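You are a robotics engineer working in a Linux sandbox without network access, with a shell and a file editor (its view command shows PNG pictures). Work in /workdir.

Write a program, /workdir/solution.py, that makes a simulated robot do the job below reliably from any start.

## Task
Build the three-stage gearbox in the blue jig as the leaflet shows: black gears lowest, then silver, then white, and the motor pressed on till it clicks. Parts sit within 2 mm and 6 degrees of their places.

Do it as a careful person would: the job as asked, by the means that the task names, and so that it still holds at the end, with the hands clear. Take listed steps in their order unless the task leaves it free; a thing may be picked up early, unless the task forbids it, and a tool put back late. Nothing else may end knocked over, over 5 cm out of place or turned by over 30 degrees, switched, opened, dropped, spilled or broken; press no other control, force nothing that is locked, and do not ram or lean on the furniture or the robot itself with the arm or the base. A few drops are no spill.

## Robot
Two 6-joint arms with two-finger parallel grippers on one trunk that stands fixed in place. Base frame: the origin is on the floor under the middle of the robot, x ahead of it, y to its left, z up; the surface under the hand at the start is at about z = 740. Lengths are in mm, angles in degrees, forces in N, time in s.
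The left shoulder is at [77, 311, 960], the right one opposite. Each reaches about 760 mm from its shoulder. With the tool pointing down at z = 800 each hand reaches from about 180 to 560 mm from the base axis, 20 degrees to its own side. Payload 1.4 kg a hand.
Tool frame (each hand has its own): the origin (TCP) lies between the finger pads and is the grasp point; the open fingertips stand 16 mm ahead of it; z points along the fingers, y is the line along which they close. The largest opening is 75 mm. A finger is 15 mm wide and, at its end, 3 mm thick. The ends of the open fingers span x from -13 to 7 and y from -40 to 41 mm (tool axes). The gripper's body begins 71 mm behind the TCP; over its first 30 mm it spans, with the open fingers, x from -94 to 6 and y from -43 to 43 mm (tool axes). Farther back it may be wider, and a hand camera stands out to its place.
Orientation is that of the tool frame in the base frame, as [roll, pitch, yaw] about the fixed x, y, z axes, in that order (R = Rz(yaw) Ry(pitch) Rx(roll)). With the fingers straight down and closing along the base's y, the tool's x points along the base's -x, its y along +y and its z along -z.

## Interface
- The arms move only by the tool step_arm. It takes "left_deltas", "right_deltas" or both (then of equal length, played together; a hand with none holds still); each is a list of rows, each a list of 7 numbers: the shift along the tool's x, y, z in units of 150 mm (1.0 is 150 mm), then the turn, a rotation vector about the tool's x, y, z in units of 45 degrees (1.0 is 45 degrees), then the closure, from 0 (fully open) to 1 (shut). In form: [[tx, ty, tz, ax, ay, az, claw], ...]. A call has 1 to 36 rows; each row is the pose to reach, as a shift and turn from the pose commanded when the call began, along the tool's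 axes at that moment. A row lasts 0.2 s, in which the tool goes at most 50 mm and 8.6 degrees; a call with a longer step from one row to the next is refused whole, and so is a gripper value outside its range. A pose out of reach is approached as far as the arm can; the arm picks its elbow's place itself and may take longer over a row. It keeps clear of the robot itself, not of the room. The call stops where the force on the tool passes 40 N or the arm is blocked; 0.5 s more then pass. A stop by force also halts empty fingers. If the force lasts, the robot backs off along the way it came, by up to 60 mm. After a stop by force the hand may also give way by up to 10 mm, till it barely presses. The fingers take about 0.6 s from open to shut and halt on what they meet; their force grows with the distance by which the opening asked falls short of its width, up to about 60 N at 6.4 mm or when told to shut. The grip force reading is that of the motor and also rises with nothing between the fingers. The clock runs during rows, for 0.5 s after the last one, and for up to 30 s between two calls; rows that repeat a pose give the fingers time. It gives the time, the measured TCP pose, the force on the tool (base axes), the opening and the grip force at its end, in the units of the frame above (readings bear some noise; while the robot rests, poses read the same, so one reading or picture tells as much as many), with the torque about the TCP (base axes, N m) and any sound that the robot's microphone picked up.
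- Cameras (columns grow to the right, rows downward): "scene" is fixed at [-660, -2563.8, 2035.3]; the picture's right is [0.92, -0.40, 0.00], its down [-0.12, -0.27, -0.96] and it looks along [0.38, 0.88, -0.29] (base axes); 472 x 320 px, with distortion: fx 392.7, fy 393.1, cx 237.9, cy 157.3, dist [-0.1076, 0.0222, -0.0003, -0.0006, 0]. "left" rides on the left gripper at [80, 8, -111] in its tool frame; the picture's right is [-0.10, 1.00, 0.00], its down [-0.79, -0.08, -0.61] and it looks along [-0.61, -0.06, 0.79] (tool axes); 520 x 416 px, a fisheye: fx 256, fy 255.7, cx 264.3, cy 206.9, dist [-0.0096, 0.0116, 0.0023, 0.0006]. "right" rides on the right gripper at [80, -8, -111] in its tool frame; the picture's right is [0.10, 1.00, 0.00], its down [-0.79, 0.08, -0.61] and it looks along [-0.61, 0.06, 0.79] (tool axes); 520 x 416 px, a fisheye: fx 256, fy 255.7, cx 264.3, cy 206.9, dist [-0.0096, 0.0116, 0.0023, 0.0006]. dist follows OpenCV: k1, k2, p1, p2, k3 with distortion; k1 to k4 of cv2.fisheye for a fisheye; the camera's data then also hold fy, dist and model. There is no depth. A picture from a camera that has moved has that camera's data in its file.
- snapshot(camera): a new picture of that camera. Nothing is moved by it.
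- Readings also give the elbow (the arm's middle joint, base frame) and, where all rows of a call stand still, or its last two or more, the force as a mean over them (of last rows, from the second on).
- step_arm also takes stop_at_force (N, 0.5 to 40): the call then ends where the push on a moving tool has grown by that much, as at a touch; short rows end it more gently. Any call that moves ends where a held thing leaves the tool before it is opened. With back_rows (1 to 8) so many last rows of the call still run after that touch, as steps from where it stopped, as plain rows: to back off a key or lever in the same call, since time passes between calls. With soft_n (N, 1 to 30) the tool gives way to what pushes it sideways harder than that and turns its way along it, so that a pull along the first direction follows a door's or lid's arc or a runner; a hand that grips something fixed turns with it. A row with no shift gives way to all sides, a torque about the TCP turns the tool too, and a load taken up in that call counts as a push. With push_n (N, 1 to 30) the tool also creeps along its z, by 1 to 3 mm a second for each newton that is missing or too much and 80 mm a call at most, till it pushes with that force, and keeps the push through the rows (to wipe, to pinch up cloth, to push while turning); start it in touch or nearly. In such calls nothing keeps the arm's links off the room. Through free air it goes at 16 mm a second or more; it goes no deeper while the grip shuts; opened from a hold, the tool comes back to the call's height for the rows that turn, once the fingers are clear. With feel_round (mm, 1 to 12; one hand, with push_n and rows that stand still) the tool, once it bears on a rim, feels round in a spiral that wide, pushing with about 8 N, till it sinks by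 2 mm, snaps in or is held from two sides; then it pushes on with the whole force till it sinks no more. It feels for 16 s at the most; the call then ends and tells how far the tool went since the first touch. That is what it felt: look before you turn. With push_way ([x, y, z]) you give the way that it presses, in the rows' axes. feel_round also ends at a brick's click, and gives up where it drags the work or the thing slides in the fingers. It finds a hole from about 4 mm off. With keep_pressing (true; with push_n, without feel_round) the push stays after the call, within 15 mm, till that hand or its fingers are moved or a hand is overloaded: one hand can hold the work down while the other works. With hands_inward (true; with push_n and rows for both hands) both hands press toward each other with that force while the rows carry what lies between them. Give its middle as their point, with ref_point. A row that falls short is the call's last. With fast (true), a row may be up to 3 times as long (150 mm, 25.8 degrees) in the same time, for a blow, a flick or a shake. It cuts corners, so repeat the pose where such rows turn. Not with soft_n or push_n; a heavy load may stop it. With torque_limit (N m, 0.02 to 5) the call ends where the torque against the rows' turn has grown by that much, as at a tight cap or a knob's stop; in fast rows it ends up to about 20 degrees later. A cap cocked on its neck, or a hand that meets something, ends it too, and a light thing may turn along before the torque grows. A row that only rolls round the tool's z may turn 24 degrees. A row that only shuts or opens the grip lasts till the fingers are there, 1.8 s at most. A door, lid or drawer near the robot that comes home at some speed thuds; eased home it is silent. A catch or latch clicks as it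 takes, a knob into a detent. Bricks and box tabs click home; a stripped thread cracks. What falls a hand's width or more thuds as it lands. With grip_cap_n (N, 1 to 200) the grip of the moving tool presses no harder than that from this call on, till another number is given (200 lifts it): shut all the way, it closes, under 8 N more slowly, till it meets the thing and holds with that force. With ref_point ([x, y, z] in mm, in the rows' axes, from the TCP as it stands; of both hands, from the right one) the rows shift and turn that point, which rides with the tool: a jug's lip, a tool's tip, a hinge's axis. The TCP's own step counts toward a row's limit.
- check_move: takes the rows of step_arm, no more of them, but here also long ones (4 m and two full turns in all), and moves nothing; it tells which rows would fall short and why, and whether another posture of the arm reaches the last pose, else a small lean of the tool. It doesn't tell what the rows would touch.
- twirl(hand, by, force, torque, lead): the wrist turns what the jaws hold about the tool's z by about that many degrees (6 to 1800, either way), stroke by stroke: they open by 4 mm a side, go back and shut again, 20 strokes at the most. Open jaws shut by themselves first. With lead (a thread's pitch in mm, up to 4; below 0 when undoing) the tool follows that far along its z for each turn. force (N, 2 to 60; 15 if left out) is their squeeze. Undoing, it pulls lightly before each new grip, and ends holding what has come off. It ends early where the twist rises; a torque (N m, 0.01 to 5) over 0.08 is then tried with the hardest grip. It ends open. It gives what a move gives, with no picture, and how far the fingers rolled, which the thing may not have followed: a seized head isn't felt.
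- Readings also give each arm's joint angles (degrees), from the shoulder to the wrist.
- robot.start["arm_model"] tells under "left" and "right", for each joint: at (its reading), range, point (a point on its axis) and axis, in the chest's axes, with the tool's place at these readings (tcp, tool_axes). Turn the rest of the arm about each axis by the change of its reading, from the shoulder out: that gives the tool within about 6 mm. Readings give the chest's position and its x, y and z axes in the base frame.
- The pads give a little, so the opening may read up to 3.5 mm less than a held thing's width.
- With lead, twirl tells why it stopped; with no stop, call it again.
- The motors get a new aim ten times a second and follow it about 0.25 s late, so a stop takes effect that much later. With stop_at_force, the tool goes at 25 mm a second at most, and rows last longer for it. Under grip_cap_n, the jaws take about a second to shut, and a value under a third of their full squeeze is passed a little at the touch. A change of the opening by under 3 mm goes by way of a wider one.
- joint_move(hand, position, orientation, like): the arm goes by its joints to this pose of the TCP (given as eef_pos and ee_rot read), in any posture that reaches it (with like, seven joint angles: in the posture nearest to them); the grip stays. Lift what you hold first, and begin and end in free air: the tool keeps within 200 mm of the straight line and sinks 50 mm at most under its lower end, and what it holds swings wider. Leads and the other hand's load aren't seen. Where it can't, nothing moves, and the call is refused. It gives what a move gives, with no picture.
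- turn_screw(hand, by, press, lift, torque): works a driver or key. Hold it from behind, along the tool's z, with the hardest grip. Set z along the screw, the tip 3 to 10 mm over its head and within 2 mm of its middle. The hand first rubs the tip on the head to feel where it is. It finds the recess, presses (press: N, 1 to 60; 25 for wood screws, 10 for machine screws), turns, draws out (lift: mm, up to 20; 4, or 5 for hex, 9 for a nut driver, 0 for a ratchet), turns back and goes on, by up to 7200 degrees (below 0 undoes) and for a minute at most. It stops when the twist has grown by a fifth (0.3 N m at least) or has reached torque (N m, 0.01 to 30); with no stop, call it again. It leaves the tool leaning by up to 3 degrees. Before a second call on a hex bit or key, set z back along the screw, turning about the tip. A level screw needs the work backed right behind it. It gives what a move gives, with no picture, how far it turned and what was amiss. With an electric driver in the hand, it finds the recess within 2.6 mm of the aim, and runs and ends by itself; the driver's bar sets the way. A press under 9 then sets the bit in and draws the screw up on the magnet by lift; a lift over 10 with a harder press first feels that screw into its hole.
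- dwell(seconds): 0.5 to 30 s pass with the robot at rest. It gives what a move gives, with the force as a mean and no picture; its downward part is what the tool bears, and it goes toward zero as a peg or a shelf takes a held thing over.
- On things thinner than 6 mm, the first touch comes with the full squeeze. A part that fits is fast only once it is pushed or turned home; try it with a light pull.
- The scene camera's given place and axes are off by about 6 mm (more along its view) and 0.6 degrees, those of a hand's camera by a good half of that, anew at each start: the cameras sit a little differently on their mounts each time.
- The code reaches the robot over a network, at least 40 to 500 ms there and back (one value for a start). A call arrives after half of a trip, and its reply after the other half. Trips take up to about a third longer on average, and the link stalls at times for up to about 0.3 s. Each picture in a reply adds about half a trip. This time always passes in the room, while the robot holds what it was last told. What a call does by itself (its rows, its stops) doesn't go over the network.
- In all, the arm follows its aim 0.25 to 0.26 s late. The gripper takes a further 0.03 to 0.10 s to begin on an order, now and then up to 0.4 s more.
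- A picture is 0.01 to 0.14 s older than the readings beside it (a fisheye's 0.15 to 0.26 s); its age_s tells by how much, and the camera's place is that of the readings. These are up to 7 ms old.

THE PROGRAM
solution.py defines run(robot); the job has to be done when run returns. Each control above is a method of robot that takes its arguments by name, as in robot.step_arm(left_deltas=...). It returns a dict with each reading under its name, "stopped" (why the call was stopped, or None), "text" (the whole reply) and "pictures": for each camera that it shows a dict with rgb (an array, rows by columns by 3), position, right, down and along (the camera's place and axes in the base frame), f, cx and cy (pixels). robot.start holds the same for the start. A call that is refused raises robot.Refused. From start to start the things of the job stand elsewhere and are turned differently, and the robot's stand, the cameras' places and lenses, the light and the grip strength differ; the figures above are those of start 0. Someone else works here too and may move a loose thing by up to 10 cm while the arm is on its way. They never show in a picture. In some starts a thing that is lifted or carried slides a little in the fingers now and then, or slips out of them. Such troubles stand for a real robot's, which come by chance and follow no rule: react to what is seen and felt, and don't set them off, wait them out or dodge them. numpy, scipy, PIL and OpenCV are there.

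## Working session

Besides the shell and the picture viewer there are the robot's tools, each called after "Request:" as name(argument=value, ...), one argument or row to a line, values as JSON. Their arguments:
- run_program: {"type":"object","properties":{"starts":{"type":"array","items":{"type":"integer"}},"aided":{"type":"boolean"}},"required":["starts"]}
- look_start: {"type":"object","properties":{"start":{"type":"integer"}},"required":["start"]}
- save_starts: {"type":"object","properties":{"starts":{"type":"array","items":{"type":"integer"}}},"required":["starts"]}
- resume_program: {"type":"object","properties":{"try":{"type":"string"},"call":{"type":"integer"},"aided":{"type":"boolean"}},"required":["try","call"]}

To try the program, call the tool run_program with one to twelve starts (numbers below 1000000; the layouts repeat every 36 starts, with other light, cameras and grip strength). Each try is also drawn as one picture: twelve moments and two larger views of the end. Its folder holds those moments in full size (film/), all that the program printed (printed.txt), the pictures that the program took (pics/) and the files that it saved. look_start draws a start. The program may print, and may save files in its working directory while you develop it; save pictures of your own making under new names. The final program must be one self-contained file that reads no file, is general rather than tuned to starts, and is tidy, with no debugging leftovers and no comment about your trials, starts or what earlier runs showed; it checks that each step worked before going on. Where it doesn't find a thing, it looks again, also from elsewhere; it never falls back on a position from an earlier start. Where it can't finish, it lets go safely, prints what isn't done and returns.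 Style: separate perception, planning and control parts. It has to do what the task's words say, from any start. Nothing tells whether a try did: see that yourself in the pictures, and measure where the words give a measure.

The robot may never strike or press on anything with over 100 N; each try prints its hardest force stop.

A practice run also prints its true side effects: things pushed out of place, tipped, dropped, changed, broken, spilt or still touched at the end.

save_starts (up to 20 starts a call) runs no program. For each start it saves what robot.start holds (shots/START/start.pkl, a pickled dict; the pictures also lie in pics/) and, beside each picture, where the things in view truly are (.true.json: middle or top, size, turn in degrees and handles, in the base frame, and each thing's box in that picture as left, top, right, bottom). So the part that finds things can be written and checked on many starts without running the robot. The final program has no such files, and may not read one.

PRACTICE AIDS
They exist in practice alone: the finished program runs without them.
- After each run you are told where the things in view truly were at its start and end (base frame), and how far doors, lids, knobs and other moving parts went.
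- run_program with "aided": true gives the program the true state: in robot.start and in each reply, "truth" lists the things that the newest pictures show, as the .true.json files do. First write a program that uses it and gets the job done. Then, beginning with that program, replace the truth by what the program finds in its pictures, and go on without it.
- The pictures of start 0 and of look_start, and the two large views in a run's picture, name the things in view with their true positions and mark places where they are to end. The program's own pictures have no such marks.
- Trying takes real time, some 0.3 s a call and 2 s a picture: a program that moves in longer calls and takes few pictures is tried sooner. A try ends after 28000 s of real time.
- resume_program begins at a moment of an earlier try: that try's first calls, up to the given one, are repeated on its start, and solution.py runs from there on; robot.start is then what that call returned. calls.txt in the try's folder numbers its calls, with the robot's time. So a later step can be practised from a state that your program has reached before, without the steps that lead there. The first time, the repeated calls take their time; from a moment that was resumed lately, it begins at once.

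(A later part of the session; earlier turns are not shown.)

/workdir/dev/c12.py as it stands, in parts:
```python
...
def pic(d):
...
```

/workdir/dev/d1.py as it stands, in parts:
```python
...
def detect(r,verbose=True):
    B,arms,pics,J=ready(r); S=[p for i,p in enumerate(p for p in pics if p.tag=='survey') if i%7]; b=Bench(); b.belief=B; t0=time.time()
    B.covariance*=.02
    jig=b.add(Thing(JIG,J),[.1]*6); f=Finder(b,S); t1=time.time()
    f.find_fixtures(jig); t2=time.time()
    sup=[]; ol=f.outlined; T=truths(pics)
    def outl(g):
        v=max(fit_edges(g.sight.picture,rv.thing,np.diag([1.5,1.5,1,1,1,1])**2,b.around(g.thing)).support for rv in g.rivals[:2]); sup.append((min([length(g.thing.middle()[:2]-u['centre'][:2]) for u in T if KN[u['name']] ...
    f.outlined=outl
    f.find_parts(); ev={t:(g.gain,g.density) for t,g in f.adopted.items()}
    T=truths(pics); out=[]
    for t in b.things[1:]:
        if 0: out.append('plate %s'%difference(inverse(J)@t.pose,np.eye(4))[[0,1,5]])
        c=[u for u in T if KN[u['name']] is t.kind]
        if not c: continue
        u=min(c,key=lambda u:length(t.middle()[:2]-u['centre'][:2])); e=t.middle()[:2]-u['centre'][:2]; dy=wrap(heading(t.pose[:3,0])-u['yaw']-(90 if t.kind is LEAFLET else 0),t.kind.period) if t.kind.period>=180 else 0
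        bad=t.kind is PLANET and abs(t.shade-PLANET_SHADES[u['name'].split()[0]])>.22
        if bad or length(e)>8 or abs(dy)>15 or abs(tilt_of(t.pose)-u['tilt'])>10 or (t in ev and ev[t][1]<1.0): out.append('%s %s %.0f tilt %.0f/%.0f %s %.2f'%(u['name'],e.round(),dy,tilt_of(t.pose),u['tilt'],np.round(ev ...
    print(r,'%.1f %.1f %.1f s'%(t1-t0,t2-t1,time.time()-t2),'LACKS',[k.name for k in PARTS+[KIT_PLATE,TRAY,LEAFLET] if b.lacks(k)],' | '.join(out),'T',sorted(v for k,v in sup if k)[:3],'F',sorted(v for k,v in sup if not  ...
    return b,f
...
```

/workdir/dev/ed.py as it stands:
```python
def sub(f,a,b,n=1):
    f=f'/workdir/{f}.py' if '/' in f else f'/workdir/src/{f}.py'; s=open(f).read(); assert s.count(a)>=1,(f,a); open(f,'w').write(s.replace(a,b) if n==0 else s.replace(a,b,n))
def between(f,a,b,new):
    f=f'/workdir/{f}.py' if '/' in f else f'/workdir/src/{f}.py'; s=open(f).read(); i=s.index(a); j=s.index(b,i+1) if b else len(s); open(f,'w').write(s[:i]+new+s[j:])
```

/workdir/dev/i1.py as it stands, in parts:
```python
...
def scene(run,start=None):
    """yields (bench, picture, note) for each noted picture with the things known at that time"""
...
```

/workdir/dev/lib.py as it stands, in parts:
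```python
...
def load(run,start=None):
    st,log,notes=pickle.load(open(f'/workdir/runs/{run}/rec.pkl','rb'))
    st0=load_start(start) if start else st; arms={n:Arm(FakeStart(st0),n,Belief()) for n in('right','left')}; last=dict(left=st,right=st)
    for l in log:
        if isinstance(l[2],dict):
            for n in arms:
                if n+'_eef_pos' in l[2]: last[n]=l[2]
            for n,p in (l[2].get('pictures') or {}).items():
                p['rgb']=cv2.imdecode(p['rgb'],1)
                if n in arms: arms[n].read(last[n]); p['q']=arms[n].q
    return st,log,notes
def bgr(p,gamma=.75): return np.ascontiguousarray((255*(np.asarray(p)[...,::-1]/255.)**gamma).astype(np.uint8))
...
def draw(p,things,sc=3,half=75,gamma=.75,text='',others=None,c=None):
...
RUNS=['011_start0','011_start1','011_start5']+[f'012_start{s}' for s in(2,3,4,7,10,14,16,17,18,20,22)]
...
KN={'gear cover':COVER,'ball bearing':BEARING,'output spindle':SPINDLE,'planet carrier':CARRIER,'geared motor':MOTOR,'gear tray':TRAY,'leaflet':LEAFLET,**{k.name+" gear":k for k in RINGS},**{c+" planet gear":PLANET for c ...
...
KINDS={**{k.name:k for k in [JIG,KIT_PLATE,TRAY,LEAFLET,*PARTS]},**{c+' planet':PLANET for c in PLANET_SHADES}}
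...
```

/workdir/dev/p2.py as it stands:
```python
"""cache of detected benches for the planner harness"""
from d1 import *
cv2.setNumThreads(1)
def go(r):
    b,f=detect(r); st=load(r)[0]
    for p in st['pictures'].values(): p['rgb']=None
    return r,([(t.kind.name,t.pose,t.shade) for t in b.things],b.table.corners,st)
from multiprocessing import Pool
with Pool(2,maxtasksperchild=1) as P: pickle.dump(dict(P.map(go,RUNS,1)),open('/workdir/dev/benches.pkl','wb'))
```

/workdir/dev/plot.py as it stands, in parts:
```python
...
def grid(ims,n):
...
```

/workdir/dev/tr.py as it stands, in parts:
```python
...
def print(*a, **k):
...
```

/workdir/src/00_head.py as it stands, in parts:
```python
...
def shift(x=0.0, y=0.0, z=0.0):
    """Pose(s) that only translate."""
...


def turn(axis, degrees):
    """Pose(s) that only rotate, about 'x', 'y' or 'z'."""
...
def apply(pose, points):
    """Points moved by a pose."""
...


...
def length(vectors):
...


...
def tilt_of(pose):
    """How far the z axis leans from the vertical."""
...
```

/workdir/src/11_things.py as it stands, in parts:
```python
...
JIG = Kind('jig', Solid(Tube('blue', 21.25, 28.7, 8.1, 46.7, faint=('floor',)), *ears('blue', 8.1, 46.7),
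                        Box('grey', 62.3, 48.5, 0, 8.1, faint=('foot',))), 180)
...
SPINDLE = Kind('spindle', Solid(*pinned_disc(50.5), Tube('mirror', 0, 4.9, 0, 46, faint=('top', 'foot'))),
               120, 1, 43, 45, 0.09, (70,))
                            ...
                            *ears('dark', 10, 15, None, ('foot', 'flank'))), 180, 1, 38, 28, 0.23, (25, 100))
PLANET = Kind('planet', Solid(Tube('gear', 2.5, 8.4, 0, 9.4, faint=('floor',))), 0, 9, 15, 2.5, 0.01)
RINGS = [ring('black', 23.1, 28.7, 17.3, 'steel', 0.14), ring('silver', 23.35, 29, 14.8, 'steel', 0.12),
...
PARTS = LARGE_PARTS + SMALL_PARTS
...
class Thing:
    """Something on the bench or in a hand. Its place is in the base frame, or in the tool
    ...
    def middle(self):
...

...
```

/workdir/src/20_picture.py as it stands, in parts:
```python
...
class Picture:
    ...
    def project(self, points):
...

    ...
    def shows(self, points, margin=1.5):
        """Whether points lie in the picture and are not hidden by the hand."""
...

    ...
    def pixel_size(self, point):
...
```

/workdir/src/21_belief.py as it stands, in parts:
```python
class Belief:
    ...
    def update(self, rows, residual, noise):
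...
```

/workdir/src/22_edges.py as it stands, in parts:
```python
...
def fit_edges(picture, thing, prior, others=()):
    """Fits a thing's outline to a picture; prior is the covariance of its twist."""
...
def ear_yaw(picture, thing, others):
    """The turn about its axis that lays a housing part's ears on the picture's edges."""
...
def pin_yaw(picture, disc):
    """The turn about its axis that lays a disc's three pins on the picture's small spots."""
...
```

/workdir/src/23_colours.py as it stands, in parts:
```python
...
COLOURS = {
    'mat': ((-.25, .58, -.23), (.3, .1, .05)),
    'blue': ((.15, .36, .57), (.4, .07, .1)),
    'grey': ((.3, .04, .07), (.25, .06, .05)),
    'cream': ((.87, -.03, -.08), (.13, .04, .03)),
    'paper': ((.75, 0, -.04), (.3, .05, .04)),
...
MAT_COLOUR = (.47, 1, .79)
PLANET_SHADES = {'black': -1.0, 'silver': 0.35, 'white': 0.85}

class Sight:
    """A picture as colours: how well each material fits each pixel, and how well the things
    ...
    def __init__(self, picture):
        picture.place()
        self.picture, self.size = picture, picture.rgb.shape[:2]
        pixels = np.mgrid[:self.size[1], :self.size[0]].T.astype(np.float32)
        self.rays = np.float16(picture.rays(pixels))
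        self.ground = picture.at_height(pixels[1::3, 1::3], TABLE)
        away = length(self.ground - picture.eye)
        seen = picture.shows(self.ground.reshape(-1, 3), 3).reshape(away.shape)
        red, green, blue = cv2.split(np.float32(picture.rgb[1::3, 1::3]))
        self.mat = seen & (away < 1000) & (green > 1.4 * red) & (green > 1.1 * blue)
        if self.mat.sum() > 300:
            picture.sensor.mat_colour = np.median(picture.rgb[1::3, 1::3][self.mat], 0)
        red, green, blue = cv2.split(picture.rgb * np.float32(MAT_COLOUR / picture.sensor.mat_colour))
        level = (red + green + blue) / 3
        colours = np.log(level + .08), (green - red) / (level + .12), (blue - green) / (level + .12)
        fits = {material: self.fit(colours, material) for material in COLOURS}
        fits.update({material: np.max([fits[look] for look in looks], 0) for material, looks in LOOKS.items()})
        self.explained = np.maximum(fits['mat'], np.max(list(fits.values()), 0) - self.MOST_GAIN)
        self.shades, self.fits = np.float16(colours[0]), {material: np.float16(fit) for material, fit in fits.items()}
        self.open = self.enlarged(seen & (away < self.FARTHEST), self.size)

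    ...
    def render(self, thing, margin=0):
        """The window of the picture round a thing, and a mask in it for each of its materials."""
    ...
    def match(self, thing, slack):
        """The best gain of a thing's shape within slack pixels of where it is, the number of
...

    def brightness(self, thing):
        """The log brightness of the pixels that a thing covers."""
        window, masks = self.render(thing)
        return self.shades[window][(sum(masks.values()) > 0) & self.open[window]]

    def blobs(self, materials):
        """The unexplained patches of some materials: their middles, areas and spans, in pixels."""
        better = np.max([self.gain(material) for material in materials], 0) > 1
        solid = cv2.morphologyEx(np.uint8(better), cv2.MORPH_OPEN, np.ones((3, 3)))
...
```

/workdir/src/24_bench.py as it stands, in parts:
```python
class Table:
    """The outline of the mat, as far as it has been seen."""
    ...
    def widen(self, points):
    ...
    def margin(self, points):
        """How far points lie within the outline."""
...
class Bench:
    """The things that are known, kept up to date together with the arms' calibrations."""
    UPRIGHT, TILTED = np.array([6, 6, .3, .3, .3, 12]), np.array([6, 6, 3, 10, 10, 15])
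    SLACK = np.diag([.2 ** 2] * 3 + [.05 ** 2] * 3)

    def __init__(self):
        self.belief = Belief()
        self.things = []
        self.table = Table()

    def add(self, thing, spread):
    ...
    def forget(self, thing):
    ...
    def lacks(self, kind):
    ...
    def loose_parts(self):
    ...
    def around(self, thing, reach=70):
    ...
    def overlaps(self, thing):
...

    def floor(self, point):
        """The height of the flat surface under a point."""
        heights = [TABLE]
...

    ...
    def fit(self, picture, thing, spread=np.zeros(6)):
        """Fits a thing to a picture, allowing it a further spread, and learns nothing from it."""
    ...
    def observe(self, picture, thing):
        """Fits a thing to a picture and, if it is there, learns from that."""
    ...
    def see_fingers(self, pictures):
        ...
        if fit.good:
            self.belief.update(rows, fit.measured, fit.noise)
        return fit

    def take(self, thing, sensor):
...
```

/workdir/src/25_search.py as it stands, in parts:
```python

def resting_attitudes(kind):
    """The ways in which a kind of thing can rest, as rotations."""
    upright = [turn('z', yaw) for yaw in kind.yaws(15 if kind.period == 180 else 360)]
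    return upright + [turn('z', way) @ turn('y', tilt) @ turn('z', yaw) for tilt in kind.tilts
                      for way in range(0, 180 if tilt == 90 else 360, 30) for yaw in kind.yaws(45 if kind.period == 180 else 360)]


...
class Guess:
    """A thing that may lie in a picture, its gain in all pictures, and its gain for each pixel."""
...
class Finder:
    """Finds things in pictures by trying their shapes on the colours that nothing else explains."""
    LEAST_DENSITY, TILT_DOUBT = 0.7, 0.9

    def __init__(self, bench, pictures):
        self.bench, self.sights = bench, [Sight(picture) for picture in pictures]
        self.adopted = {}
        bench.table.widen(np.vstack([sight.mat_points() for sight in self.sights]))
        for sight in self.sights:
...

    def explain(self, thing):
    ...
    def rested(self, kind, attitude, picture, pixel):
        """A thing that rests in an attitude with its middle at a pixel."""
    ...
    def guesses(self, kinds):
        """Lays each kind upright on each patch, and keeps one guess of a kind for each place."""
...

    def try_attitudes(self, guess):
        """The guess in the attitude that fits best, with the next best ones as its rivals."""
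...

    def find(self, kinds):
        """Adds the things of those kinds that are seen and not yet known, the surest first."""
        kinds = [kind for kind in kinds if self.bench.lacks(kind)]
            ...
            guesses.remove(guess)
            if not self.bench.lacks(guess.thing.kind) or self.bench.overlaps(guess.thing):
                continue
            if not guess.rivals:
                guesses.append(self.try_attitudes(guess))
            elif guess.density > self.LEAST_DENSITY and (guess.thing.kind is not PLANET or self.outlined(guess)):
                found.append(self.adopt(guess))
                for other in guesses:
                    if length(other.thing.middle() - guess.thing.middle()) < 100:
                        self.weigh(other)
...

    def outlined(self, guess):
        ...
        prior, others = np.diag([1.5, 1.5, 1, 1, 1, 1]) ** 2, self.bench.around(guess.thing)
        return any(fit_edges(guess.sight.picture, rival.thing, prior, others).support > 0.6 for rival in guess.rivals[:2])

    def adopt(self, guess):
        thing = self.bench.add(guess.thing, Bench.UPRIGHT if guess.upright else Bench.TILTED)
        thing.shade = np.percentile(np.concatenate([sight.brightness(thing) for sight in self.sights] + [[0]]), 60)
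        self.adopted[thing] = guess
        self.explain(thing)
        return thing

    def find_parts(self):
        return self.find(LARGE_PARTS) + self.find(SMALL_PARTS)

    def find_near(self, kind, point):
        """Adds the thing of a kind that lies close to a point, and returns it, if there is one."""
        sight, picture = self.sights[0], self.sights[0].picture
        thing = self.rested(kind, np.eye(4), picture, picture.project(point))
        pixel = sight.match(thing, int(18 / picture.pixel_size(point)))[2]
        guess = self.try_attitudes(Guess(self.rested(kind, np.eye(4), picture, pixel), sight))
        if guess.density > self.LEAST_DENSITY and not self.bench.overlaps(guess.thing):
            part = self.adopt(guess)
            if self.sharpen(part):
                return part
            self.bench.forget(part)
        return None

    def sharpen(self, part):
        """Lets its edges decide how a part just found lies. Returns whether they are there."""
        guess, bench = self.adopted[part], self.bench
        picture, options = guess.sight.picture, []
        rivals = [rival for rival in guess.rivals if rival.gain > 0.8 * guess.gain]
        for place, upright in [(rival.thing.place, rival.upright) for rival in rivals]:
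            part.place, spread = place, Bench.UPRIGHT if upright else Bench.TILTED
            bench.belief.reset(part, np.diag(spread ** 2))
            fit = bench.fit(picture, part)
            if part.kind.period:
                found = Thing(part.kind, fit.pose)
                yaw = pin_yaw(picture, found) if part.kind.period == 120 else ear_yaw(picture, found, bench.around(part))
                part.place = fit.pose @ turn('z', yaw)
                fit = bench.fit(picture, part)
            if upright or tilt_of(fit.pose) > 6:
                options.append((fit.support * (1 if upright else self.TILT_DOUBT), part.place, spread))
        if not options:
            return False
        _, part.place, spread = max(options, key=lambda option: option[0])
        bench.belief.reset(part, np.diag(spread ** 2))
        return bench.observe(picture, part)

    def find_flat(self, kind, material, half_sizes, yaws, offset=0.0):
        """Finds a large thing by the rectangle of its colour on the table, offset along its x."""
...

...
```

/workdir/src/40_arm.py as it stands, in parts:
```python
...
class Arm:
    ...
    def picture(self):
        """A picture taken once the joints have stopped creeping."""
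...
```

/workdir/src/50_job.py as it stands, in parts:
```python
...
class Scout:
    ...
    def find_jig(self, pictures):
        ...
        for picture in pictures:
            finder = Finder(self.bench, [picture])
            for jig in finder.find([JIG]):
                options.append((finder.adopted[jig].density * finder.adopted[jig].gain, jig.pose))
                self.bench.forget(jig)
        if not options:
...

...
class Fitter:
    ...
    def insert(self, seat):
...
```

```bash
cd /workdir; cat > dev/k2.py <<'E'
"""planet colour features in close pictures"""
sys_argv=None
from c12 import *
rows=[];ims=collections.defaultdict(list)
for d in C:
    th=dict(d['things'])
    if 'planet' not in th: continue
    t=Thing(PLANET,th['planet']); c=[u for u in d['truth'] if 'planet gear' in u['name']]
    if not c: continue
    u=min(c,key=lambda u:length(t.middle()-u['centre']))
    if length(t.middle()-u['centre'])>7 or 'black' in u['name']: continue
    p=pic(d); ang=turn('z',np.arange(0,360,10))[:,:3,0]
    def sample(r,z):
        P=apply(t.pose,np.vstack([ang*k+(0,0,z) for k in r])); P=P[p.shows(P,2)]
        if not len(P): return np.zeros((1,3))
        return cv2.remap(p.rgb,np.float32(p.project(P))[None],None,cv2.INTER_LINEAR)[0].astype(float)
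    top=np.median(sample((4.2,5,5.8),9.4),0); near=sample((16,20,25),0); s=Sight(p); mat=p.sensor.mat_colour; bal=top*MAT_COLOUR/mat; lev=bal.mean()
    nearg=np.median(near[:,1])/mat[1]
    rows.append((d['run'][9:],d['tag'],u['name'][0],np.log(lev+.08),(bal[1]-bal[0])/(lev+.12),(bal[2]-bal[1])/(lev+.12),np.log(nearg),top.mean(),mat[1]))
    if d['tag'] in('pick','inspect'): ims[u['name'][0]].append(draw(p,[Thing(PLANET,shift(z=-1000))],1.5,40,1,d['run'][9:],c=p.project(t.middle())))
for k in sorted({r[:3] for r in rows}):
    R=np.array([r[3:] for r in rows if r[:3]==k]); print(*k,'lev',R[:4,0],'bl',R[:4,2],'near',R[:4,3],'raw',R[:4,4].round())
cv2.imwrite('/workdir/view/a.png',grid(ims['s'][:20]+ims['w'][:20],10))
E
python3 dev/k2.py | cut -c1-170
```

```text
1 check_seat s lev [0.38 0.42 0.48] bl [-0.    0.01  0.02] near [-0.25 -0.23 -0.47] raw [120. 129. 128.]
1 check_seat w lev [0.97 1.05 1.  ] bl [-0.07 -0.05 -0.07] near [-0.09  0.05  0.01] raw [238. 251. 244.]
1 hover s lev [-0.09 -0.08 -0.05] bl [-0.01 -0.02  0.  ] near [-0.24 -0.12 -0.38] raw [67. 65. 78.]
1 hover w lev [0.3  0.54 0.45] bl [-0.09 -0.08 -0.08] near [-0.07  0.07  0.  ] raw [122. 149. 144.]
1 insert s lev [-0.07 -0.06 -0.06] bl [ 0.01  0.   -0.01] near [-0.22  0.04 -0.31] raw [80. 80. 85.]
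1 insert w lev [0.27 0.52 0.48] bl [-0.07 -0.08 -0.08] near [-0.06  0.13  0.07] raw [116. 141. 151.]
1 inspect s lev [0.3  0.33 0.35] bl [-0.02  0.    0.  ] near [-0.08 -0.02  0.  ] raw [109. 133. 122.]
1 inspect w lev [0.95 0.95 0.91 0.82] bl [-0.07 -0.08 -0.05 -0.06] near [-0.05 -0.04 -0.09 -0.06] raw [158. 187. 158. 244.]
1 pick s lev [0.12 0.18 0.04] bl [-0.01 -0.   -0.01] near [-0.12 -0.05 -0.09] raw [109. 108.  95.]
1 pick w lev [0.85 0.69 0.81] bl [-0.09 -0.05 -0.09] near [-0.05 -0.23 -0.11] raw [142. 117. 214.]
20 check_seat s lev [0.5  0.49 0.36] bl [0.02 0.   0.  ] near [-0.35  0.04 -0.71] raw [108.  93.  82.]
20 check_seat w lev [1.14 1.13] bl [-0.05 -0.06] near [-0.02  0.09] raw [201. 197.]
20 hover s lev [ 0.13 -0.03  0.08 -0.02] bl [0.05 0.03 0.04 0.02] near [-0.37 -0.09 -0.35 -0.37] raw [69. 53. 55. 57.]
20 hover w lev [0.44 0.35] bl [-0.07 -0.04] near [-0.05  0.14] raw [101.  81.]
20 insert s lev [0.11 0.01 0.02] bl [0.07 0.03 0.03] near [-0.28  0.06 -0.33] raw [63. 54. 59.]
20 insert w lev [0.52 0.45] bl [-0.06 -0.04] near [0.   0.18] raw [98. 82.]
20 inspect s lev [0.41 0.47 0.44] bl [0.04 0.04 0.05] near [-0.1  -0.08 -0.07] raw [ 91. 105. 105.]
20 inspect w lev [1.38 0.98 0.48 0.66] bl [-0.04 -0.07 -0.09 -0.07] near [ 0.15 -0.06 -0.67 -0.65] raw [124. 177.  59.  77.]
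20 pick s lev [0.29 0.44 0.53] bl [0.04 0.05 0.04] near [-0.16 -0.07 -0.08] raw [ 77. 104. 103.]
20 pick w lev [1.37 0.88] bl [-0.03 -0.08] near [ 0.25 -0.06] raw [108. 166.]
3 check_seat s lev [0.39 0.36 0.46] bl [-0.01  0.01  0.02] near [-0.19 -0.08 -0.52] raw [144. 122. 142.]
3 check_seat w lev [0.94 0.91 0.93] bl [-0.03 -0.01 -0.02] near [-0.1   0.07  0.14] raw [244. 234. 240.]
3 hover s lev [0.17 0.19 0.16 0.2 ] bl [-0.   -0.01  0.02 -0.02] near [-0.09 -0.09  0.1  -0.03] raw [100. 114. 100. 108.]
3 hover w lev [ 0.05 -0.12 -0.12  0.23] bl [-0.08 -0.08 -0.08 -0.06] near [-0.05  0.06  0.12 -0.13] raw [ 94.  81.  79. 123.]
3 insert s lev [0.31 0.2  0.26] bl [-0.01 -0.01 -0.01] near [-0.15  0.04  0.09] raw [123. 114. 110.]
3 insert w lev [ 0.15 -0.22  0.11] bl [-0.09 -0.13 -0.07] near [ 0.05  0.05 -0.07] raw [102.  66. 104.]
3 inspect s lev [0.43 0.49 0.56] bl [-0.03  0.03  0.02] near [-0.1  -0.08 -0.12] raw [139. 145. 174.]
3 inspect w lev [0.9  0.76 0.92] bl [-0.05 -0.08 -0.04] near [ 0.05 -0.09 -0.04] raw [215. 208. 236.]
3 pick s lev [0.47 0.43 0.58] bl [-0.02  0.03  0.02] near [-0.17 -0.11 -0.12] raw [149. 127. 186.]
3 pick w lev [0.73 0.76 0.77] bl [-0.07 -0.05 -0.06] near [ 0.01 -0.13 -0.06] raw [201. 197. 203.]
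```

```bash
cd /workdir; cat > dev/i2.py <<'E'
"""single-picture search replay: true/false adopted guesses with density and edge support"""
from i1 import *
cv2.setNumThreads(1)
def go(a):
    run,every=a.split(':'); out=[]; seen=set(); k=0
    for n,make in scene(run):
        if n['tag']!='pictures' or n['call']<55: continue
        k+=1
        if k%int(every): continue
        b,p=make(); b.table=Table(); b.table.widen(pickle.load(open('/workdir/dev/benches.pkl','rb'))[[r for r in RUNS if r[3:]==run[3:]][0]][1])
        if not any(b.lacks(k) for k in PARTS): b.forget(b.loose_parts()[0])
        f=Finder(b,[p]); 
        for t in f.find_parts():
            g=f.adopted[t]; c=[u for u in p.truth if KN.get(u['name']) is t.kind]; u=min(c,key=lambda u:length(t.middle()[:2]-u['centre'][:2])) if c else None
            ok=u is not None and length(t.middle()[:2]-u['centre'][:2])<20
            pr=np.diag([3,3,1,1,1,3] if g.upright else [4,4,3,8,8,8])**2
            sup=max(fit_edges(g.sight.picture,rv.thing,pr,b.around(t)).support for rv in g.rivals)
            out.append((not ok,t.kind.name,'%s %d %s d%.1f g%.0f s%.2f m%.0f r%.0f t%.0f/%s'%(run[9:],p.call,t.middle()[:2].round(),g.density,g.gain,sup,b.table.margin(t.middle()),length(t.middle()-p.eye),tilt_of(t.pose),u['tilt'] if ok else '-')))
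    return out
from multiprocessing import Pool
with Pool(2,maxtasksperchild=1) as P: R=sum(P.map(go,sys.argv[1:],1),[])
for key in sorted({r[:2] for r in R}):
    L=[r[2] for r in R if r[:2]==key]; L.sort(key=lambda s:float(s.split(' s')[1][:4])*(-1 if key[0] else 1)); print('FALSE' if key[0] else 'true',key[1],len(L),' | '.join(L[:5]))
E
time python3 dev/i2.py 025_start0:9 025_start4:1 025_start7:7 025_start14:1 025_start18:1 025_start20:9 2>&1 | cut -c1-420
```

```text
true bearing 5 18 84 [ 520. -518.] d1.7 g578 s0.68 m209 r289 t0/0 | 18 122 [ 519. -519.] d1.7 g565 s0.68 m208 r291 t0/0 | 18 109 [ 521. -518.] d1.8 g600 s0.73 m210 r292 t0/0 | 18 140 [ 520. -517.] d1.6 g527 s0.73 m209 r293 t0/0 | 18 96 [ 519. -518.] d1.8 g622 s0.74 m208 r289 t0/0
true motor 6 20 1007 [282. 108.] d1.1 g2906 s0.75 m72 r308 t0/0 | 20 845 [281. 110.] d1.2 g3069 s0.77 m70 r310 t0/0 | 20 685 [280. 103.] d1.2 g3230 s0.78 m70 r303 t0/0 | 20 767 [281. 107.] d1.3 g2658 s0.78 m74 r331 t0/0 | 20 603 [282. 108.] d1.3 g2678 s0.80 m75 r330 t0/0
true planet 10 14 111 [569. -78.] d1.9 g85 s0.81 m311 r486 t0/0 | 18 374 [ 758. -408.] d2.5 g561 s0.81 m375 r268 t0/0 | 18 345 [ 735. -411.] d2.5 g414 s0.85 m379 r298 t0/0 | 18 370 [ 779. -410.] d2.6 g390 s0.86 m389 r314 t0/0 | 18 300 [ 731. -413.] d2.5 g438 s0.87 m377 r294 t0/0
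true spindle 13 4 147 [570.  24.] d1.3 g547 s0.36 m362 r277 t0/69 | 0 285 [419. 178.] d2.3 g3509 s0.38 m160 r261 t0/32 | 0 321 [419. 179.] d2.3 g3574 s0.38 m160 r260 t0/32 | 0 357 [418. 178.] d2.3 g3534 s0.39 m159 r262 t0/32 | 0 177 [419. 178.] d2.3 g3575 s0.40 m160 r262 t0/32
FALSE planet 1 18 366 [ 639. -556.] d2.5 g411 s0.61 m238 r285 t0/-
FALSE spindle 13 4 196 [578.  29.] d1.2 g432 s0.60 m370 r258 t0/- | 4 170 [605.  21.] d1.7 g471 s0.53 m397 r284 t70/- | 4 188 [584.  29.] d1.3 g502 s0.53 m375 r245 t0/- | 4 158 [583.  29.] d1.1 g391 s0.52 m375 r255 t0/- | 4 166 [580.  30.] d1.3 g427 s0.52 m372 r254 t0/-
real	0m17.241s
user	0m25.920s
sys	0m1.522s
```

```bash
cd /workdir; awk '/STEP 3/{p=1} p{print; if(++n>12) exit}' runs/025_start7/trace.txt | cut -c1-170; cat > dev/v7.py <<'E'
from lib import *
# v7.py run:call,call -> whole pictures (turned upright), scaled by S
ims=[]; sc=float(os.environ.get('S',.8))
for a in sys.argv[1:]:
    run,calls=a.split(':'); st,log,notes=pickle.load(open(f'/workdir/runs/{run}/rec.pkl','rb')); base=int(os.environ.get('B',0))
    for c in calls.split(','):
        im=cv2.imdecode(next(iter(log[int(c)-1-base][2]['pictures'].values()))['rgb'],1)
        im=np.ascontiguousarray(cv2.resize(bgr(im),None,fx=sc,fy=sc,interpolation=cv2.INTER_AREA)[::-1,::-1]); cv2.putText(im,run[9:]+':'+c,(3,16),0,.5,(0,255,255),1); ims.append(im)
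cv2.imwrite('/workdir/view/a.png',grid(ims,int(os.environ.get('C',3))))
E
python3 dev/v7.py 025_start4:144,148,159 025_start0:156,158 025_start18:367; grep -n "snapshot" runs/025_start7/calls.txt | sed -n 42,50p | cut -c1-60
```

```text
 137 == STEP 3 spindle clock 253 cpu 26 []
 137   plan spindle -0.03 [ 281.2 -107.3  740. ] yaw 0.0 tilt 0.0 right pitch 22 cost 2.5 
 139      see inspect spindle 0.30/3 BAD [291.5 -82.7 744.7] yaw -179.8 tilt 69.8 TRUE ou [693.0, 361.0] z740 yaw -23 tilt 0
 141   GONE spindle [ 281.15 -107.34  769.5 ] TRUE ou [693.0, 361.0] z740 yaw -23 tilt 0
 141   plan spindle -0.18 [275.  -87.7 740. ] yaw 0.0 tilt 0.0 right pitch 22 cost 2.5 
 143      see inspect spindle 0.21/0 BAD [ 255.7 -109.9  739.8] yaw 1.0 tilt 0.0 TRUE ou [693.0, 361.0] z740 yaw -23 tilt 0
 145   GONE spindle [275.04 -87.66 769.5 ] TRUE ou [693.0, 361.0] z740 yaw -23 tilt 0
 145   plan spindle -0.18 [274.9 -81.  740. ] yaw 0.0 tilt 0.0 right pitch 22 cost 2.5 
 147      see inspect spindle 0.22/0 BAD [ 255.9 -111.8  739.1] yaw -19.6 tilt 0.1 TRUE ou [693.0, 361.0] z740 yaw -23 tilt 0
 149   GONE spindle [274.92 -81.   769.5 ] TRUE ou [693.0, 361.0] z740 yaw -23 tilt 0
 149   plan spindle -0.18 [274.4 -72.8 740. ] yaw 0.0 tilt 0.0 right pitch 22 cost 2.5 
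 151      see inspect spindle 0.25/1 BAD [290.1 -54.  747.4] yaw -30.9 tilt 72.8 TRUE ou [693.0, 361.0] z740 yaw -23 tilt 0
 153   GONE spindle [274.35 -72.79 769.5 ] TRUE ou [693.0, 361.0] z740 yaw -23 tilt 0
145:145 265.4 s snapshot
147:147 268.2 s snapshot
149:149 271.2 s snapshot
151:151 274.1 s snapshot
153:153 277.2 s snapshot
155:155 280.1 s snapshot
157:157 283.2 s snapshot
159:159 286.0 s snapshot
161:161 289.2 s snapshot
```

View /workdir/view/a.png

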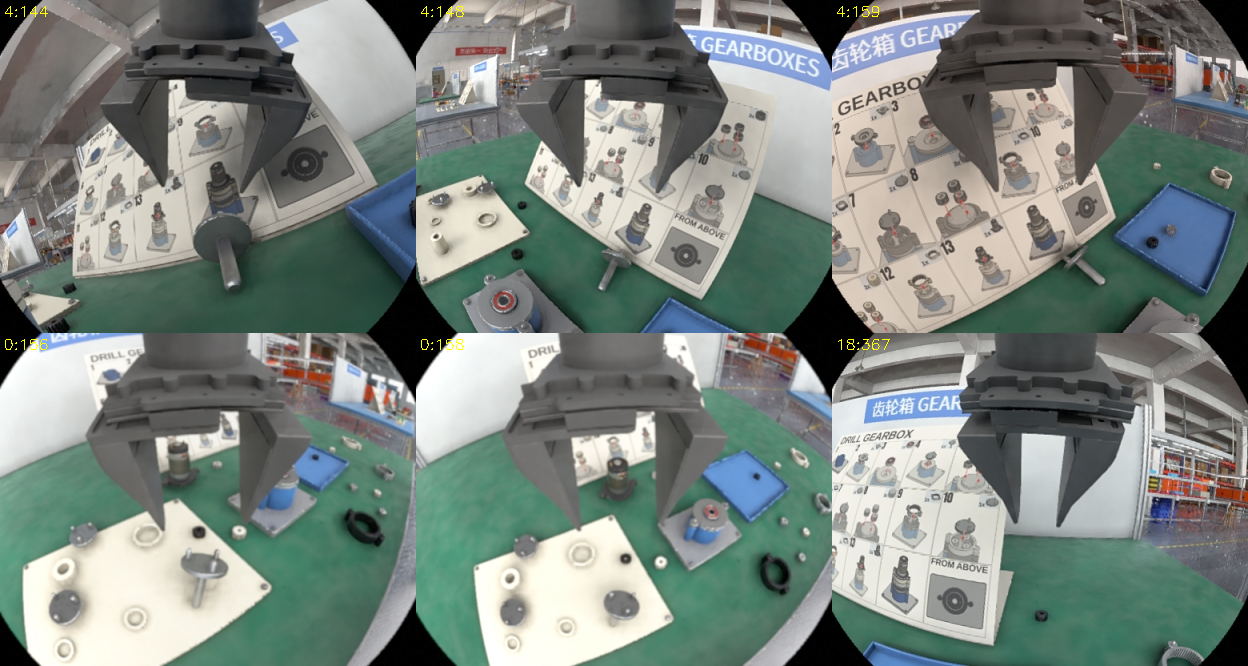

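```bash
cd /workdir; S=.7 python3 dev/v7.py 025_start7:141,145 025_start14:118
```

```text
(no output)
```

View /workdir/view/a.png

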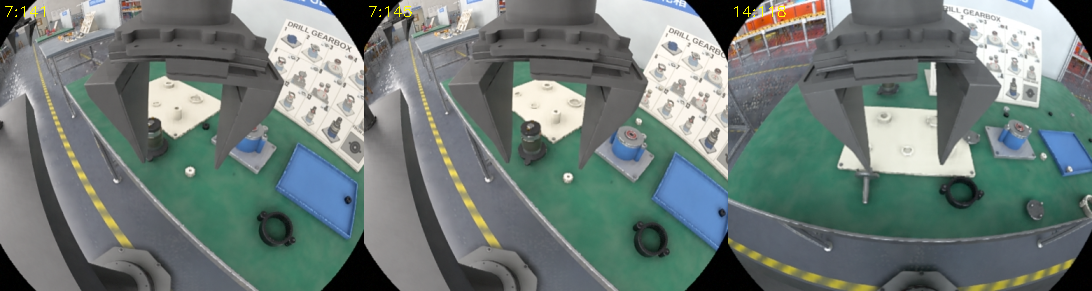

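```bash
cd /workdir; cat > /tmp/e.py <<'E'
import sys; sys.path.insert(0,'/workdir/dev')
from ed import *
f='23_colours'
sub(f,"PLANET_SHADES = {'black': -1.0, 'silver': 0.35, 'white': 0.85}","FLOORS = ('mat', 'cream', 'blue', 'grey')\nPLANET_SHADES = {'black': (-9, -0.2), 'silver': (-0.2, 0.85), 'white': (0.6, 9)}")
sub(f,"seen & (away < 1000) &","seen & (away < 650) &")
sub(f,"self.shades, self.fits = np.float16(colours[0]), {material: np.float16(fit) for material, fit in fits.items()}",
"""self.fits = {material: np.float16(fit) for material, fit in fits.items()}
        self.levels, self.blueness = np.float16(colours[0]), np.float16(colours[2])""")
between(f,"    def brightness(self","    def blobs(",'''    def shades(self, thing):
        """How white the pixels of a thing are: brighter and yellower than the floor round it,
        which lies in the same light."""
        window, masks = self.render(thing, int(12 / self.picture.pixel_size(thing.middle())))
        inside = sum(masks.values(), np.zeros_like(self.open[window])) > 0
        floor = np.array([self.fits[material][window] for material in FLOORS])
        around = ~inside & (floor.max(0) > 2)
        usual = np.array([COLOURS[material][0][0] for material in FLOORS])[floor.argmax(0)]
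        light = np.median((self.levels[window] - usual)[around]) if around.any() else 0
        return (self.levels[window] - np.clip(light, -0.7, 0.2) - 4 * self.blueness[window])[inside & self.open[window]]

''')
f='24_bench'
sub(f,"""        self.things = []
""","""        self.things, self.mirages = [], []
""")
sub(f,'''"""The things that are known, kept up to date together with the arms' calibrations."""''','''"""The things that are known, kept up to date together with the arms' calibrations. A mirage
    is a part that was seen from afar but is not there."""''')
sub(f,"""    def floor(self""","""    def doubts(self, thing):
        return any(other.kind is thing.kind and length(other.middle() - thing.middle()) < 20 for other in self.mirages)

    def floor(self""")
sub(f,"""            self.belief.update(rows, fit.measured, fit.noise)
        return fit
""","""            self.belief.update(rows, fit.measured, fit.noise)
""")
f='25_search'
sub(f,'''def resting_attitudes(kind):
    """The ways in which a kind of thing can rest, as rotations."""''','''def attitudes(kind, tilts):
    """The ways in which a kind of thing can stand upright or at some tilts, as rotations."""''')
sub(f,"for tilt in kind.tilts\n","for tilt in tilts\n")
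sub(f,"    LEAST_DENSITY, TILT_DOUBT = 0.7, 0.9\n","    LEAST_DENSITY, TILT_DOUBT = 0.7, 0.9\n    ANY_TILT = range(15, 91, 15)\n")
sub(f,"def try_attitudes(self, guess):","def try_attitudes(self, guess, tilts):")
sub(f,"resting_attitudes(kind):","attitudes(kind, tilts):")
sub(f,"""            if not self.bench.lacks(guess.thing.kind) or self.bench.overlaps(guess.thing):
                continue
            if not guess.rivals:
                guesses.append(self.try_attitudes(guess))""","""            if not self.bench.lacks(guess.thing.kind) or self.bench.overlaps(guess.thing) or self.bench.doubts(guess.thing):
                continue
            if not guess.rivals:
                guesses.append(self.try_attitudes(guess, guess.thing.kind.tilts))""")
sub(f,"for rival in guess.rivals[:2])","for rival in (guess, *guess.rivals[:2]))")
sub(f,"sight.brightness(thing)","sight.shades(thing)")
between(f,"        guess = self.try_attitudes(Guess(self.rested(kind, np.eye(4), picture, pixel), sight))","    def sharpen",'''        for tilts in (kind.tilts, self.ANY_TILT):
            guess = self.try_attitudes(Guess(self.rested(kind, np.eye(4), picture, pixel), sight), tilts)
            if guess.density > self.LEAST_DENSITY and not self.bench.overlaps(guess.thing):
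                part = self.adopt(guess)
                if self.sharpen(part):
                    return part
                self.bench.forget(part)
        return None

''')
sub(f,"""        self.adopted[thing] = guess
        self.explain(thing)
""","""        self.adopted[thing] = guess
""")
sub(f,"""                found.append(self.adopt(guess))
""","""                found.append(self.adopt(guess))
                self.explain(guess.thing)
""")
sub('11_things',"0, 9, 15, 2.5, 0.01)","0, 9, 15, 2.5, 0.01, (90,))")
sub('dev/d1',"abs(t.shade-PLANET_SHADES[u['name'].split()[0]])>.22","not PLANET_SHADES[u['name'].split()[0]][0]+.15<t.shade<PLANET_SHADES[u['name'].split()[0]][1]-.15")
sub('dev/d1',"np.sort([t.shade for t in b.things if t.kind is PLANET])[2:7]","np.sort([float(t.shade) for t in b.things if t.kind is PLANET])[2:7].round(2)")
sub('dev/d1',"'T',sorted(v for k,v in sup if k)[:3],'F',sorted(v for k,v in sup if not k)[-3:],","'T',sorted(v for k,v in sup if k)[:1],'F',sorted(v for k,v in sup if not k)[-1:],")
sub('dev/d1',"for rv in g.rivals[:2]","for rv in [g]+g.rivals[:2]")
E
python3 /tmp/e.py; time python3 dev/p2.py 2>&1 | cut -c1-330
```

```text
011_start1 1.2 1.1 5.3 s LACKS []  T [0.67] F [0.55] [-0.56  0.2   0.21  0.36  1.07]
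011_start0 1.1 1.1 5.5 s LACKS [] planet carrier [9. 5.] 0 tilt 0/0 [8635.9    2.5] 0.19 | gear cover [7. 5.] 5 tilt 0/0 [6029.4    2.7] 0.16 | black planet gear [ 2. -1.] 0 tilt 0/0 [1628.3    2.5] 0.01 T [0.75] F [] [0.01 0.34 0.36 0.42 0.86]
011_start5 1.0 1.1 4.8 s LACKS []  T [0.79] F [0.58] [-0.86  0.35  0.37  0.38  0.8 ]
012_start2 1.0 1.2 5.8 s LACKS []  T [0.79] F [0.42] [-0.83  0.28  0.34  0.35  0.98]
012_start3 1.0 1.0 5.6 s LACKS []  T [0.72] F [0.45] [-0.55  0.34  0.35  0.36  0.97]
012_start4 1.1 1.2 5.1 s LACKS [] silver planet gear [ 3. -2.] 0 tilt 0/0 [1455.2    2.7] -0.13 T [0.69] F [] [-0.69 -0.13  0.3   0.63  1.05]
012_start7 1.0 0.8 3.4 s LACKS [] output spindle [8. 5.] 0 tilt 0/0 [2.6502e+03 2.4000e+00] -0.10 T [0.74] F [0.37] [-0.55  0.32  0.34  0.39  0.87]
012_start10 1.1 1.1 4.8 s LACKS [] planet carrier [1. 2.] 0 tilt 0/31 [8.3224e+03 2.7000e+00] 0.82 T [0.72] F [] [-0.51 -0.04  0.32  0.63  0.95]
012_start14 0.8 0.8 5.1 s LACKS []  T [0.74] F [0.51] [-0.72  0.19  0.35  0.45  0.91]
012_start16 0.7 0.9 3.5 s LACKS [] gear cover [2. 8.] 1 tilt 0/15 [9.1455e+03 2.5000e+00] 0.21 T [0.64] F [] [-0.8   0.36  0.37  0.39  1.08]
012_start17 1.1 1.1 4.4 s LACKS [] gear cover [2. 3.] -18 tilt 62/62 [9.4113e+03 2.5000e+00] 0.41 T [0.71] F [] [-0.79 -0.01  0.29  0.32  0.79]
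012_start18 0.7 0.7 4.4 s LACKS []  T [0.78] F [0.5] [-0.81  0.33  0.39  0.47  0.95]
012_start22 1.0 0.9 5.8 s LACKS [] planet carrier [-0.  2.] 0 tilt 0/31 [6.9192e+03 2.5000e+00] 0.83 T [0.69] F [] [-0.52  0.28  0.3   0.34  1.04]
012_start20 1.0 1.0 6.4 s LACKS []  T [0.73] F [0.32] [-0.89  0.25  0.43  0.51  1.05]
real	0m52.580s
user	1m40.608s
sys	0m2.273s
```

```bash
cd /workdir; cat > /tmp/e.py <<'E'
import sys; sys.path.insert(0,'/workdir/dev')
from ed import *
f='23_colours'
sub(f,'''"""How white the pixels of a thing are: brighter and yellower than the floor round it,
        which lies in the same light."""''','''"""The shade of each of a thing's pixels. Below zero it is the log brightness of a dark pixel;
        above, it grows as a pixel is yellower, and brighter than the floor, which lies in the same light."""''')
sub(f,"""        return (self.levels[window] - np.clip(light, -0.7, 0.2) - 4 * self.blueness[window])[inside & self.open[window]]
""","""        levels = self.levels[window]
        whiteness = levels - np.clip(light, -0.7, 0.2) - 4 * np.clip(self.blueness[window], -0.1, 0.04)
        return np.where(levels < -0.25, levels, np.maximum(whiteness, 0))[inside & self.open[window]]
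""")
sub(f,"{'black': (-9, -0.2), 'silver': (-0.2, 0.85), 'white': (0.6, 9)}","{'black': (-9, -0.2), 'silver': (-0.2, 0.8), 'white': (0.5, 9)}")
E
python3 /tmp/e.py; python3 dev/p2.py 2>&1 | sed 's/.*T \[/[/' | tr '\n' ';'; cat > dev/i3.py <<'E'
"""replay of find_near on inspect pictures"""
from i1 import *
cv2.setNumThreads(1)
def go(run):
    out=[]; k=0
    for n,make in scene(run):
        if n['tag']!='inspect' or not n['things']: continue
        kind=KINDS[n['things'][0][0]]; k+=kind is SPINDLE
        if kind is SPINDLE and k>7: continue
        b,p=make(); at=Thing(kind,n['things'][0][1]).middle(); t0=time.time(); t=Finder(b,[p]).find_near(kind,at); t0=time.time()-t0
        c=[u for u in p.truth if KN.get(u['name']) is kind]; u=min(c,key=lambda u:length(at-u['centre'])) if c else None
        if u is not None and length(at-u['centre'])>25: u=None
        if kind is PLANET and t and u: out.append('%s%.2f%s'%(u['name'][0],t.shade,'' if tilt_of(t.pose)<5 else 'TILT'))
        elif (t is None)!=(u is None) or t and (abs(tilt_of(t.pose)-u['tilt'])>3 or u['tilt']>5): out.append('[%d %s found %s true %s %.1fs]'%(p.call,kind.name,t and round(tilt_of(t.pose)),u and u['tilt'],t0))
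    print(run[9:],*out,flush=True)
from multiprocessing import Pool
with Pool(2,maxtasksperchild=1) as P: P.map(go,sys.argv[1:],1)
E
echo; time python3 dev/i3.py 025_start{0,1,3,4,7,14,18,20}
```

```text
[0.67] F [0.55] [-0.91  0.2   0.21  0.33  1.07];[0.75] F [] [-0.42  0.32  0.36  0.4   0.86];[0.79] F [0.58] [-0.9   0.35  0.36  0.37  0.8 ];[0.79] F [0.42] [-0.89  0.25  0.31  0.32  0.98];[0.72] F [0.45] [-0.82  0.33  0.33  0.36  0.97];[0.69] F [] [-0.91  0.08  0.28  0.64  1.05];[0.74] F [0.37] [-0.9   0.32  0.32  0.39  0.87];[0.72] F [] [-0.84  0.15  0.32  0.63  0.95];[0.74] F [0.51] [-0.93  0.16  0.34  0.45  0.91];[0.64] F [] [-1.01  0.36  0.37  0.38  1.08];[0.71] F [] [-0.82  0.11  0.29  0.31  0.79];[0.78] F [0.5] [-0.79  0.33  0.39  0.47  0.95];[0.73] F [0.32] [-0.74  0.29  0.43  0.51  1.05];[0.69] F [] [-0.9   0.25  0.3   0.33  1.04];
0 [53 cover found None true 0 5.5s] [155 spindle found 30 true 32 1.4s] [159 spindle found 18 true 32 1.3s] [163 spindle found 30 true 32 1.3s] [167 spindle found 26 true 32 1.3s] [171 spindle found 30 true 32 1.4s] [175 spindle found 30 true 32 1.4s]
1 b-1.11TILT b-1.23TILT b-0.77TILT b-0.68 w1.10 s0.37TILT s0.30 s0.30 w1.18TILT w1.04 w1.06 [1169 motor found 0 true None 2.9s]
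4 [143 spindle found None true 69 1.9s] [150 spindle found 68 true None 0.4s] [160 spindle found 0 true None 0.6s] [168 spindle found 6 true 69 1.7s] [178 spindle found 23 true None 1.7s]
3 b-0.89 b-0.95TILT b-0.88TILT s0.48TILT s0.39TILT s0.47 w0.92 w1.03 w1.00TILT
7
14
18 b-1.04 b-1.14TILT b-0.82 b-0.90 b-0.89 b-0.88 b-0.94 b-0.87
20 b-0.96TILT b-0.80 b-0.93TILT s0.33 s0.29TILT s0.30TILT w1.27 w1.17 w1.23 w1.32TILT w1.27 w1.14TILT w1.25 w1.18TILT w1.18 w1.26
real	1m11.367s
user	1m59.692s
sys	0m3.107s
```

```bash
cd /workdir; cat > /tmp/e.py <<'E'
import sys; sys.path.insert(0,'/workdir/dev')
from ed import *
f='25_search'
between(f,"    def find_near(","    def find_flat(",'''    def find_near(self, kind, point):
        """Adds the part of a kind that lies close to a point, if there is one. Its edges decide how it lies."""
        sight, picture = self.sights[0], self.sights[0].picture
        thing = self.rested(kind, np.eye(4), picture, picture.project(point))
        pixel = sight.match(thing, int(18 / picture.pixel_size(point)))[2]
        options = []
        for tilts, spread in ((kind.tilts, Bench.TILTED), (self.ANY_TILT, Bench.ASKEW)):
            guess = self.try_attitudes(Guess(self.rested(kind, np.eye(4), picture, pixel), sight), tilts)
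            if guess.density > self.LEAST_DENSITY and not any(option[0] > self.SURE_SUPPORT for option in options):
                options += [self.sharpen(rival, Bench.UPRIGHT if rival.upright else spread)
                            for rival in guess.rivals if rival.gain > 0.8 * guess.gain]
        if options:
            _, part, spread = max(options, key=lambda option: option[0])
            if not self.bench.overlaps(part):
                self.adopt(part, spread)
                if self.bench.observe(picture, part):
                    return part
                self.bench.forget(part)
        return None

    def sharpen(self, guess, spread):
        """Turns a guess's ears or pins onto the picture. Returns how well its edges fit, the part and the spread."""
        bench, picture = self.bench, guess.sight.picture
        part = bench.add(guess.thing, spread)
        fit = bench.fit(picture, part)
        if part.kind.period:
            found = Thing(part.kind, fit.pose)
            yaw = pin_yaw(picture, found) if part.kind.period == 120 else ear_yaw(picture, found, bench.around(part))
            part.place = fit.pose @ turn('z', yaw)
            fit = bench.fit(picture, part)
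        bench.forget(part)
        return fit.support * (1 if guess.upright else self.TILT_DOUBT * (tilt_of(fit.pose) > 6)), part, spread

''')
between(f,"    def adopt(","    def find_parts(",'''    def adopt(self, thing, spread):
        thing.shade = np.percentile(np.concatenate([sight.shades(thing) for sight in self.sights] + [[0]]), 60)
        self.bench.add(thing, spread)
        self.explain(thing)

''')
sub(f,"""                found.append(self.adopt(guess))
                self.explain(guess.thing)
""","""                self.adopt(guess.thing, Bench.UPRIGHT if guess.upright else Bench.ASKEW)
                found.append(guess)
""")
sub(f,"""        self.adopted = {}
""","")
sub(f,"LEAST_DENSITY, TILT_DOUBT = 0.7, 0.9","LEAST_DENSITY, SURE_SUPPORT, TILT_DOUBT = 0.7, 0.62, 0.9")
sub(f,"Adds the things of those kinds that are seen and not yet known, the surest first.","Adds the things of those kinds that are seen and not yet known, the surest first. Returns their guesses.")
sub('24_bench',"    UPRIGHT, TILTED = np.array([6, 6, .3, .3, .3, 12]), np.array([6, 6, 3, 10, 10, 15])","    UPRIGHT, TILTED, ASKEW = np.array([[6, 6, .3, .3, .3, 12], [6, 6, 1, 3, 3, 15], [6, 6, 3, 10, 10, 15]])")
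sub('50_job',"""            finder = Finder(self.bench, [picture])
            for jig in finder.find([JIG]):
                options.append((finder.adopted[jig].density * finder.adopted[jig].gain, jig.pose))
                self.bench.forget(jig)""","""            for guess in Finder(self.bench, [picture]).find([JIG]):
                options.append((guess.density * guess.gain, guess.thing.pose))
                self.bench.forget(guess.thing)""")
sub('dev/d1',"f.find_parts(); ev={t:(g.gain,g.density) for t,g in f.adopted.items()}","ev={g.thing:(g.gain,g.density) for g in f.find_parts()}")
sub('dev/i2',"for t in f.find_parts():\n            g=f.adopted[t];","for g in f.find_parts():\n            t=g.thing;")
sub('dev/i3',"t=Finder(b,[p]).find_near(kind,at);","F=Finder(b,[p]); sh=F.sharpen; L=[]; F.sharpen=lambda g,s:(L.append((r:=sh(g,s),g.upright)),r)[1]; t=F.find_near(kind,at); sup='%.0f/%.0f'%tuple(100*max([r[0] for r,up in L if up==w]+[0]) for w in(1,0));")
sub('dev/i3',"'%s%.2f%s'%(u['name'][0],t.shade,","'%s%s'%(sup,")
sub('dev/i3',"%.1fs]'%(p.call,kind.name,t and round(tilt_of(t.pose)),u and u['tilt'],t0))","%s %.1fs]'%(p.call,kind.name,t and round(tilt_of(t.pose)),u and u['tilt'],sup,t0))")
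E
python3 /tmp/e.py; time python3 dev/i3.py 025_start{0,1,3,4,18,20}
```

```text
0 [49 cover found 2 true None 87/0 2.5s] [155 spindle found 30 true 32 36/64 0.9s] [159 spindle found 18 true 32 39/41 0.9s] [163 spindle found 30 true 32 29/64 1.0s] [167 spindle found 26 true 32 42/69 1.1s] [171 spindle found 30 true 32 35/68 0.9s] [175 spindle found 30 true 32 34/70 1.0s]
1 65/70TILT 59/65TILT 74/57 81/57 68/63 71/76TILT 74/70 67/65 62/64TILT 81/66 66/65 [1169 motor found 0 true None 67/34 3.3s]
4 [143 spindle found None true 69 34/32 1.7s] [150 spindle found 2 true None 49/44 0.9s] [160 spindle found 71 true None 46/47 1.4s] [168 spindle found 6 true 69 48/43 1.4s] [178 spindle found 23 true None 0/44 1.7s]
18 79/71 63/65TILT 89/49 88/56 89/44 93/43 88/0 85/45
3 85/53 61/69TILT 60/71TILT 66/63 73/68 78/67 76/67 72/69 67/72TILT
20 66/67TILT 81/57 69/58 59/67TILT 58/65TILT 72/72TILT 64/60 69/62 70/68 59/59 71/54 57/63TILT 67/62 64/62 78/70 60/58
real	1m16.850s
user	2m7.138s
sys	0m2.050s
```

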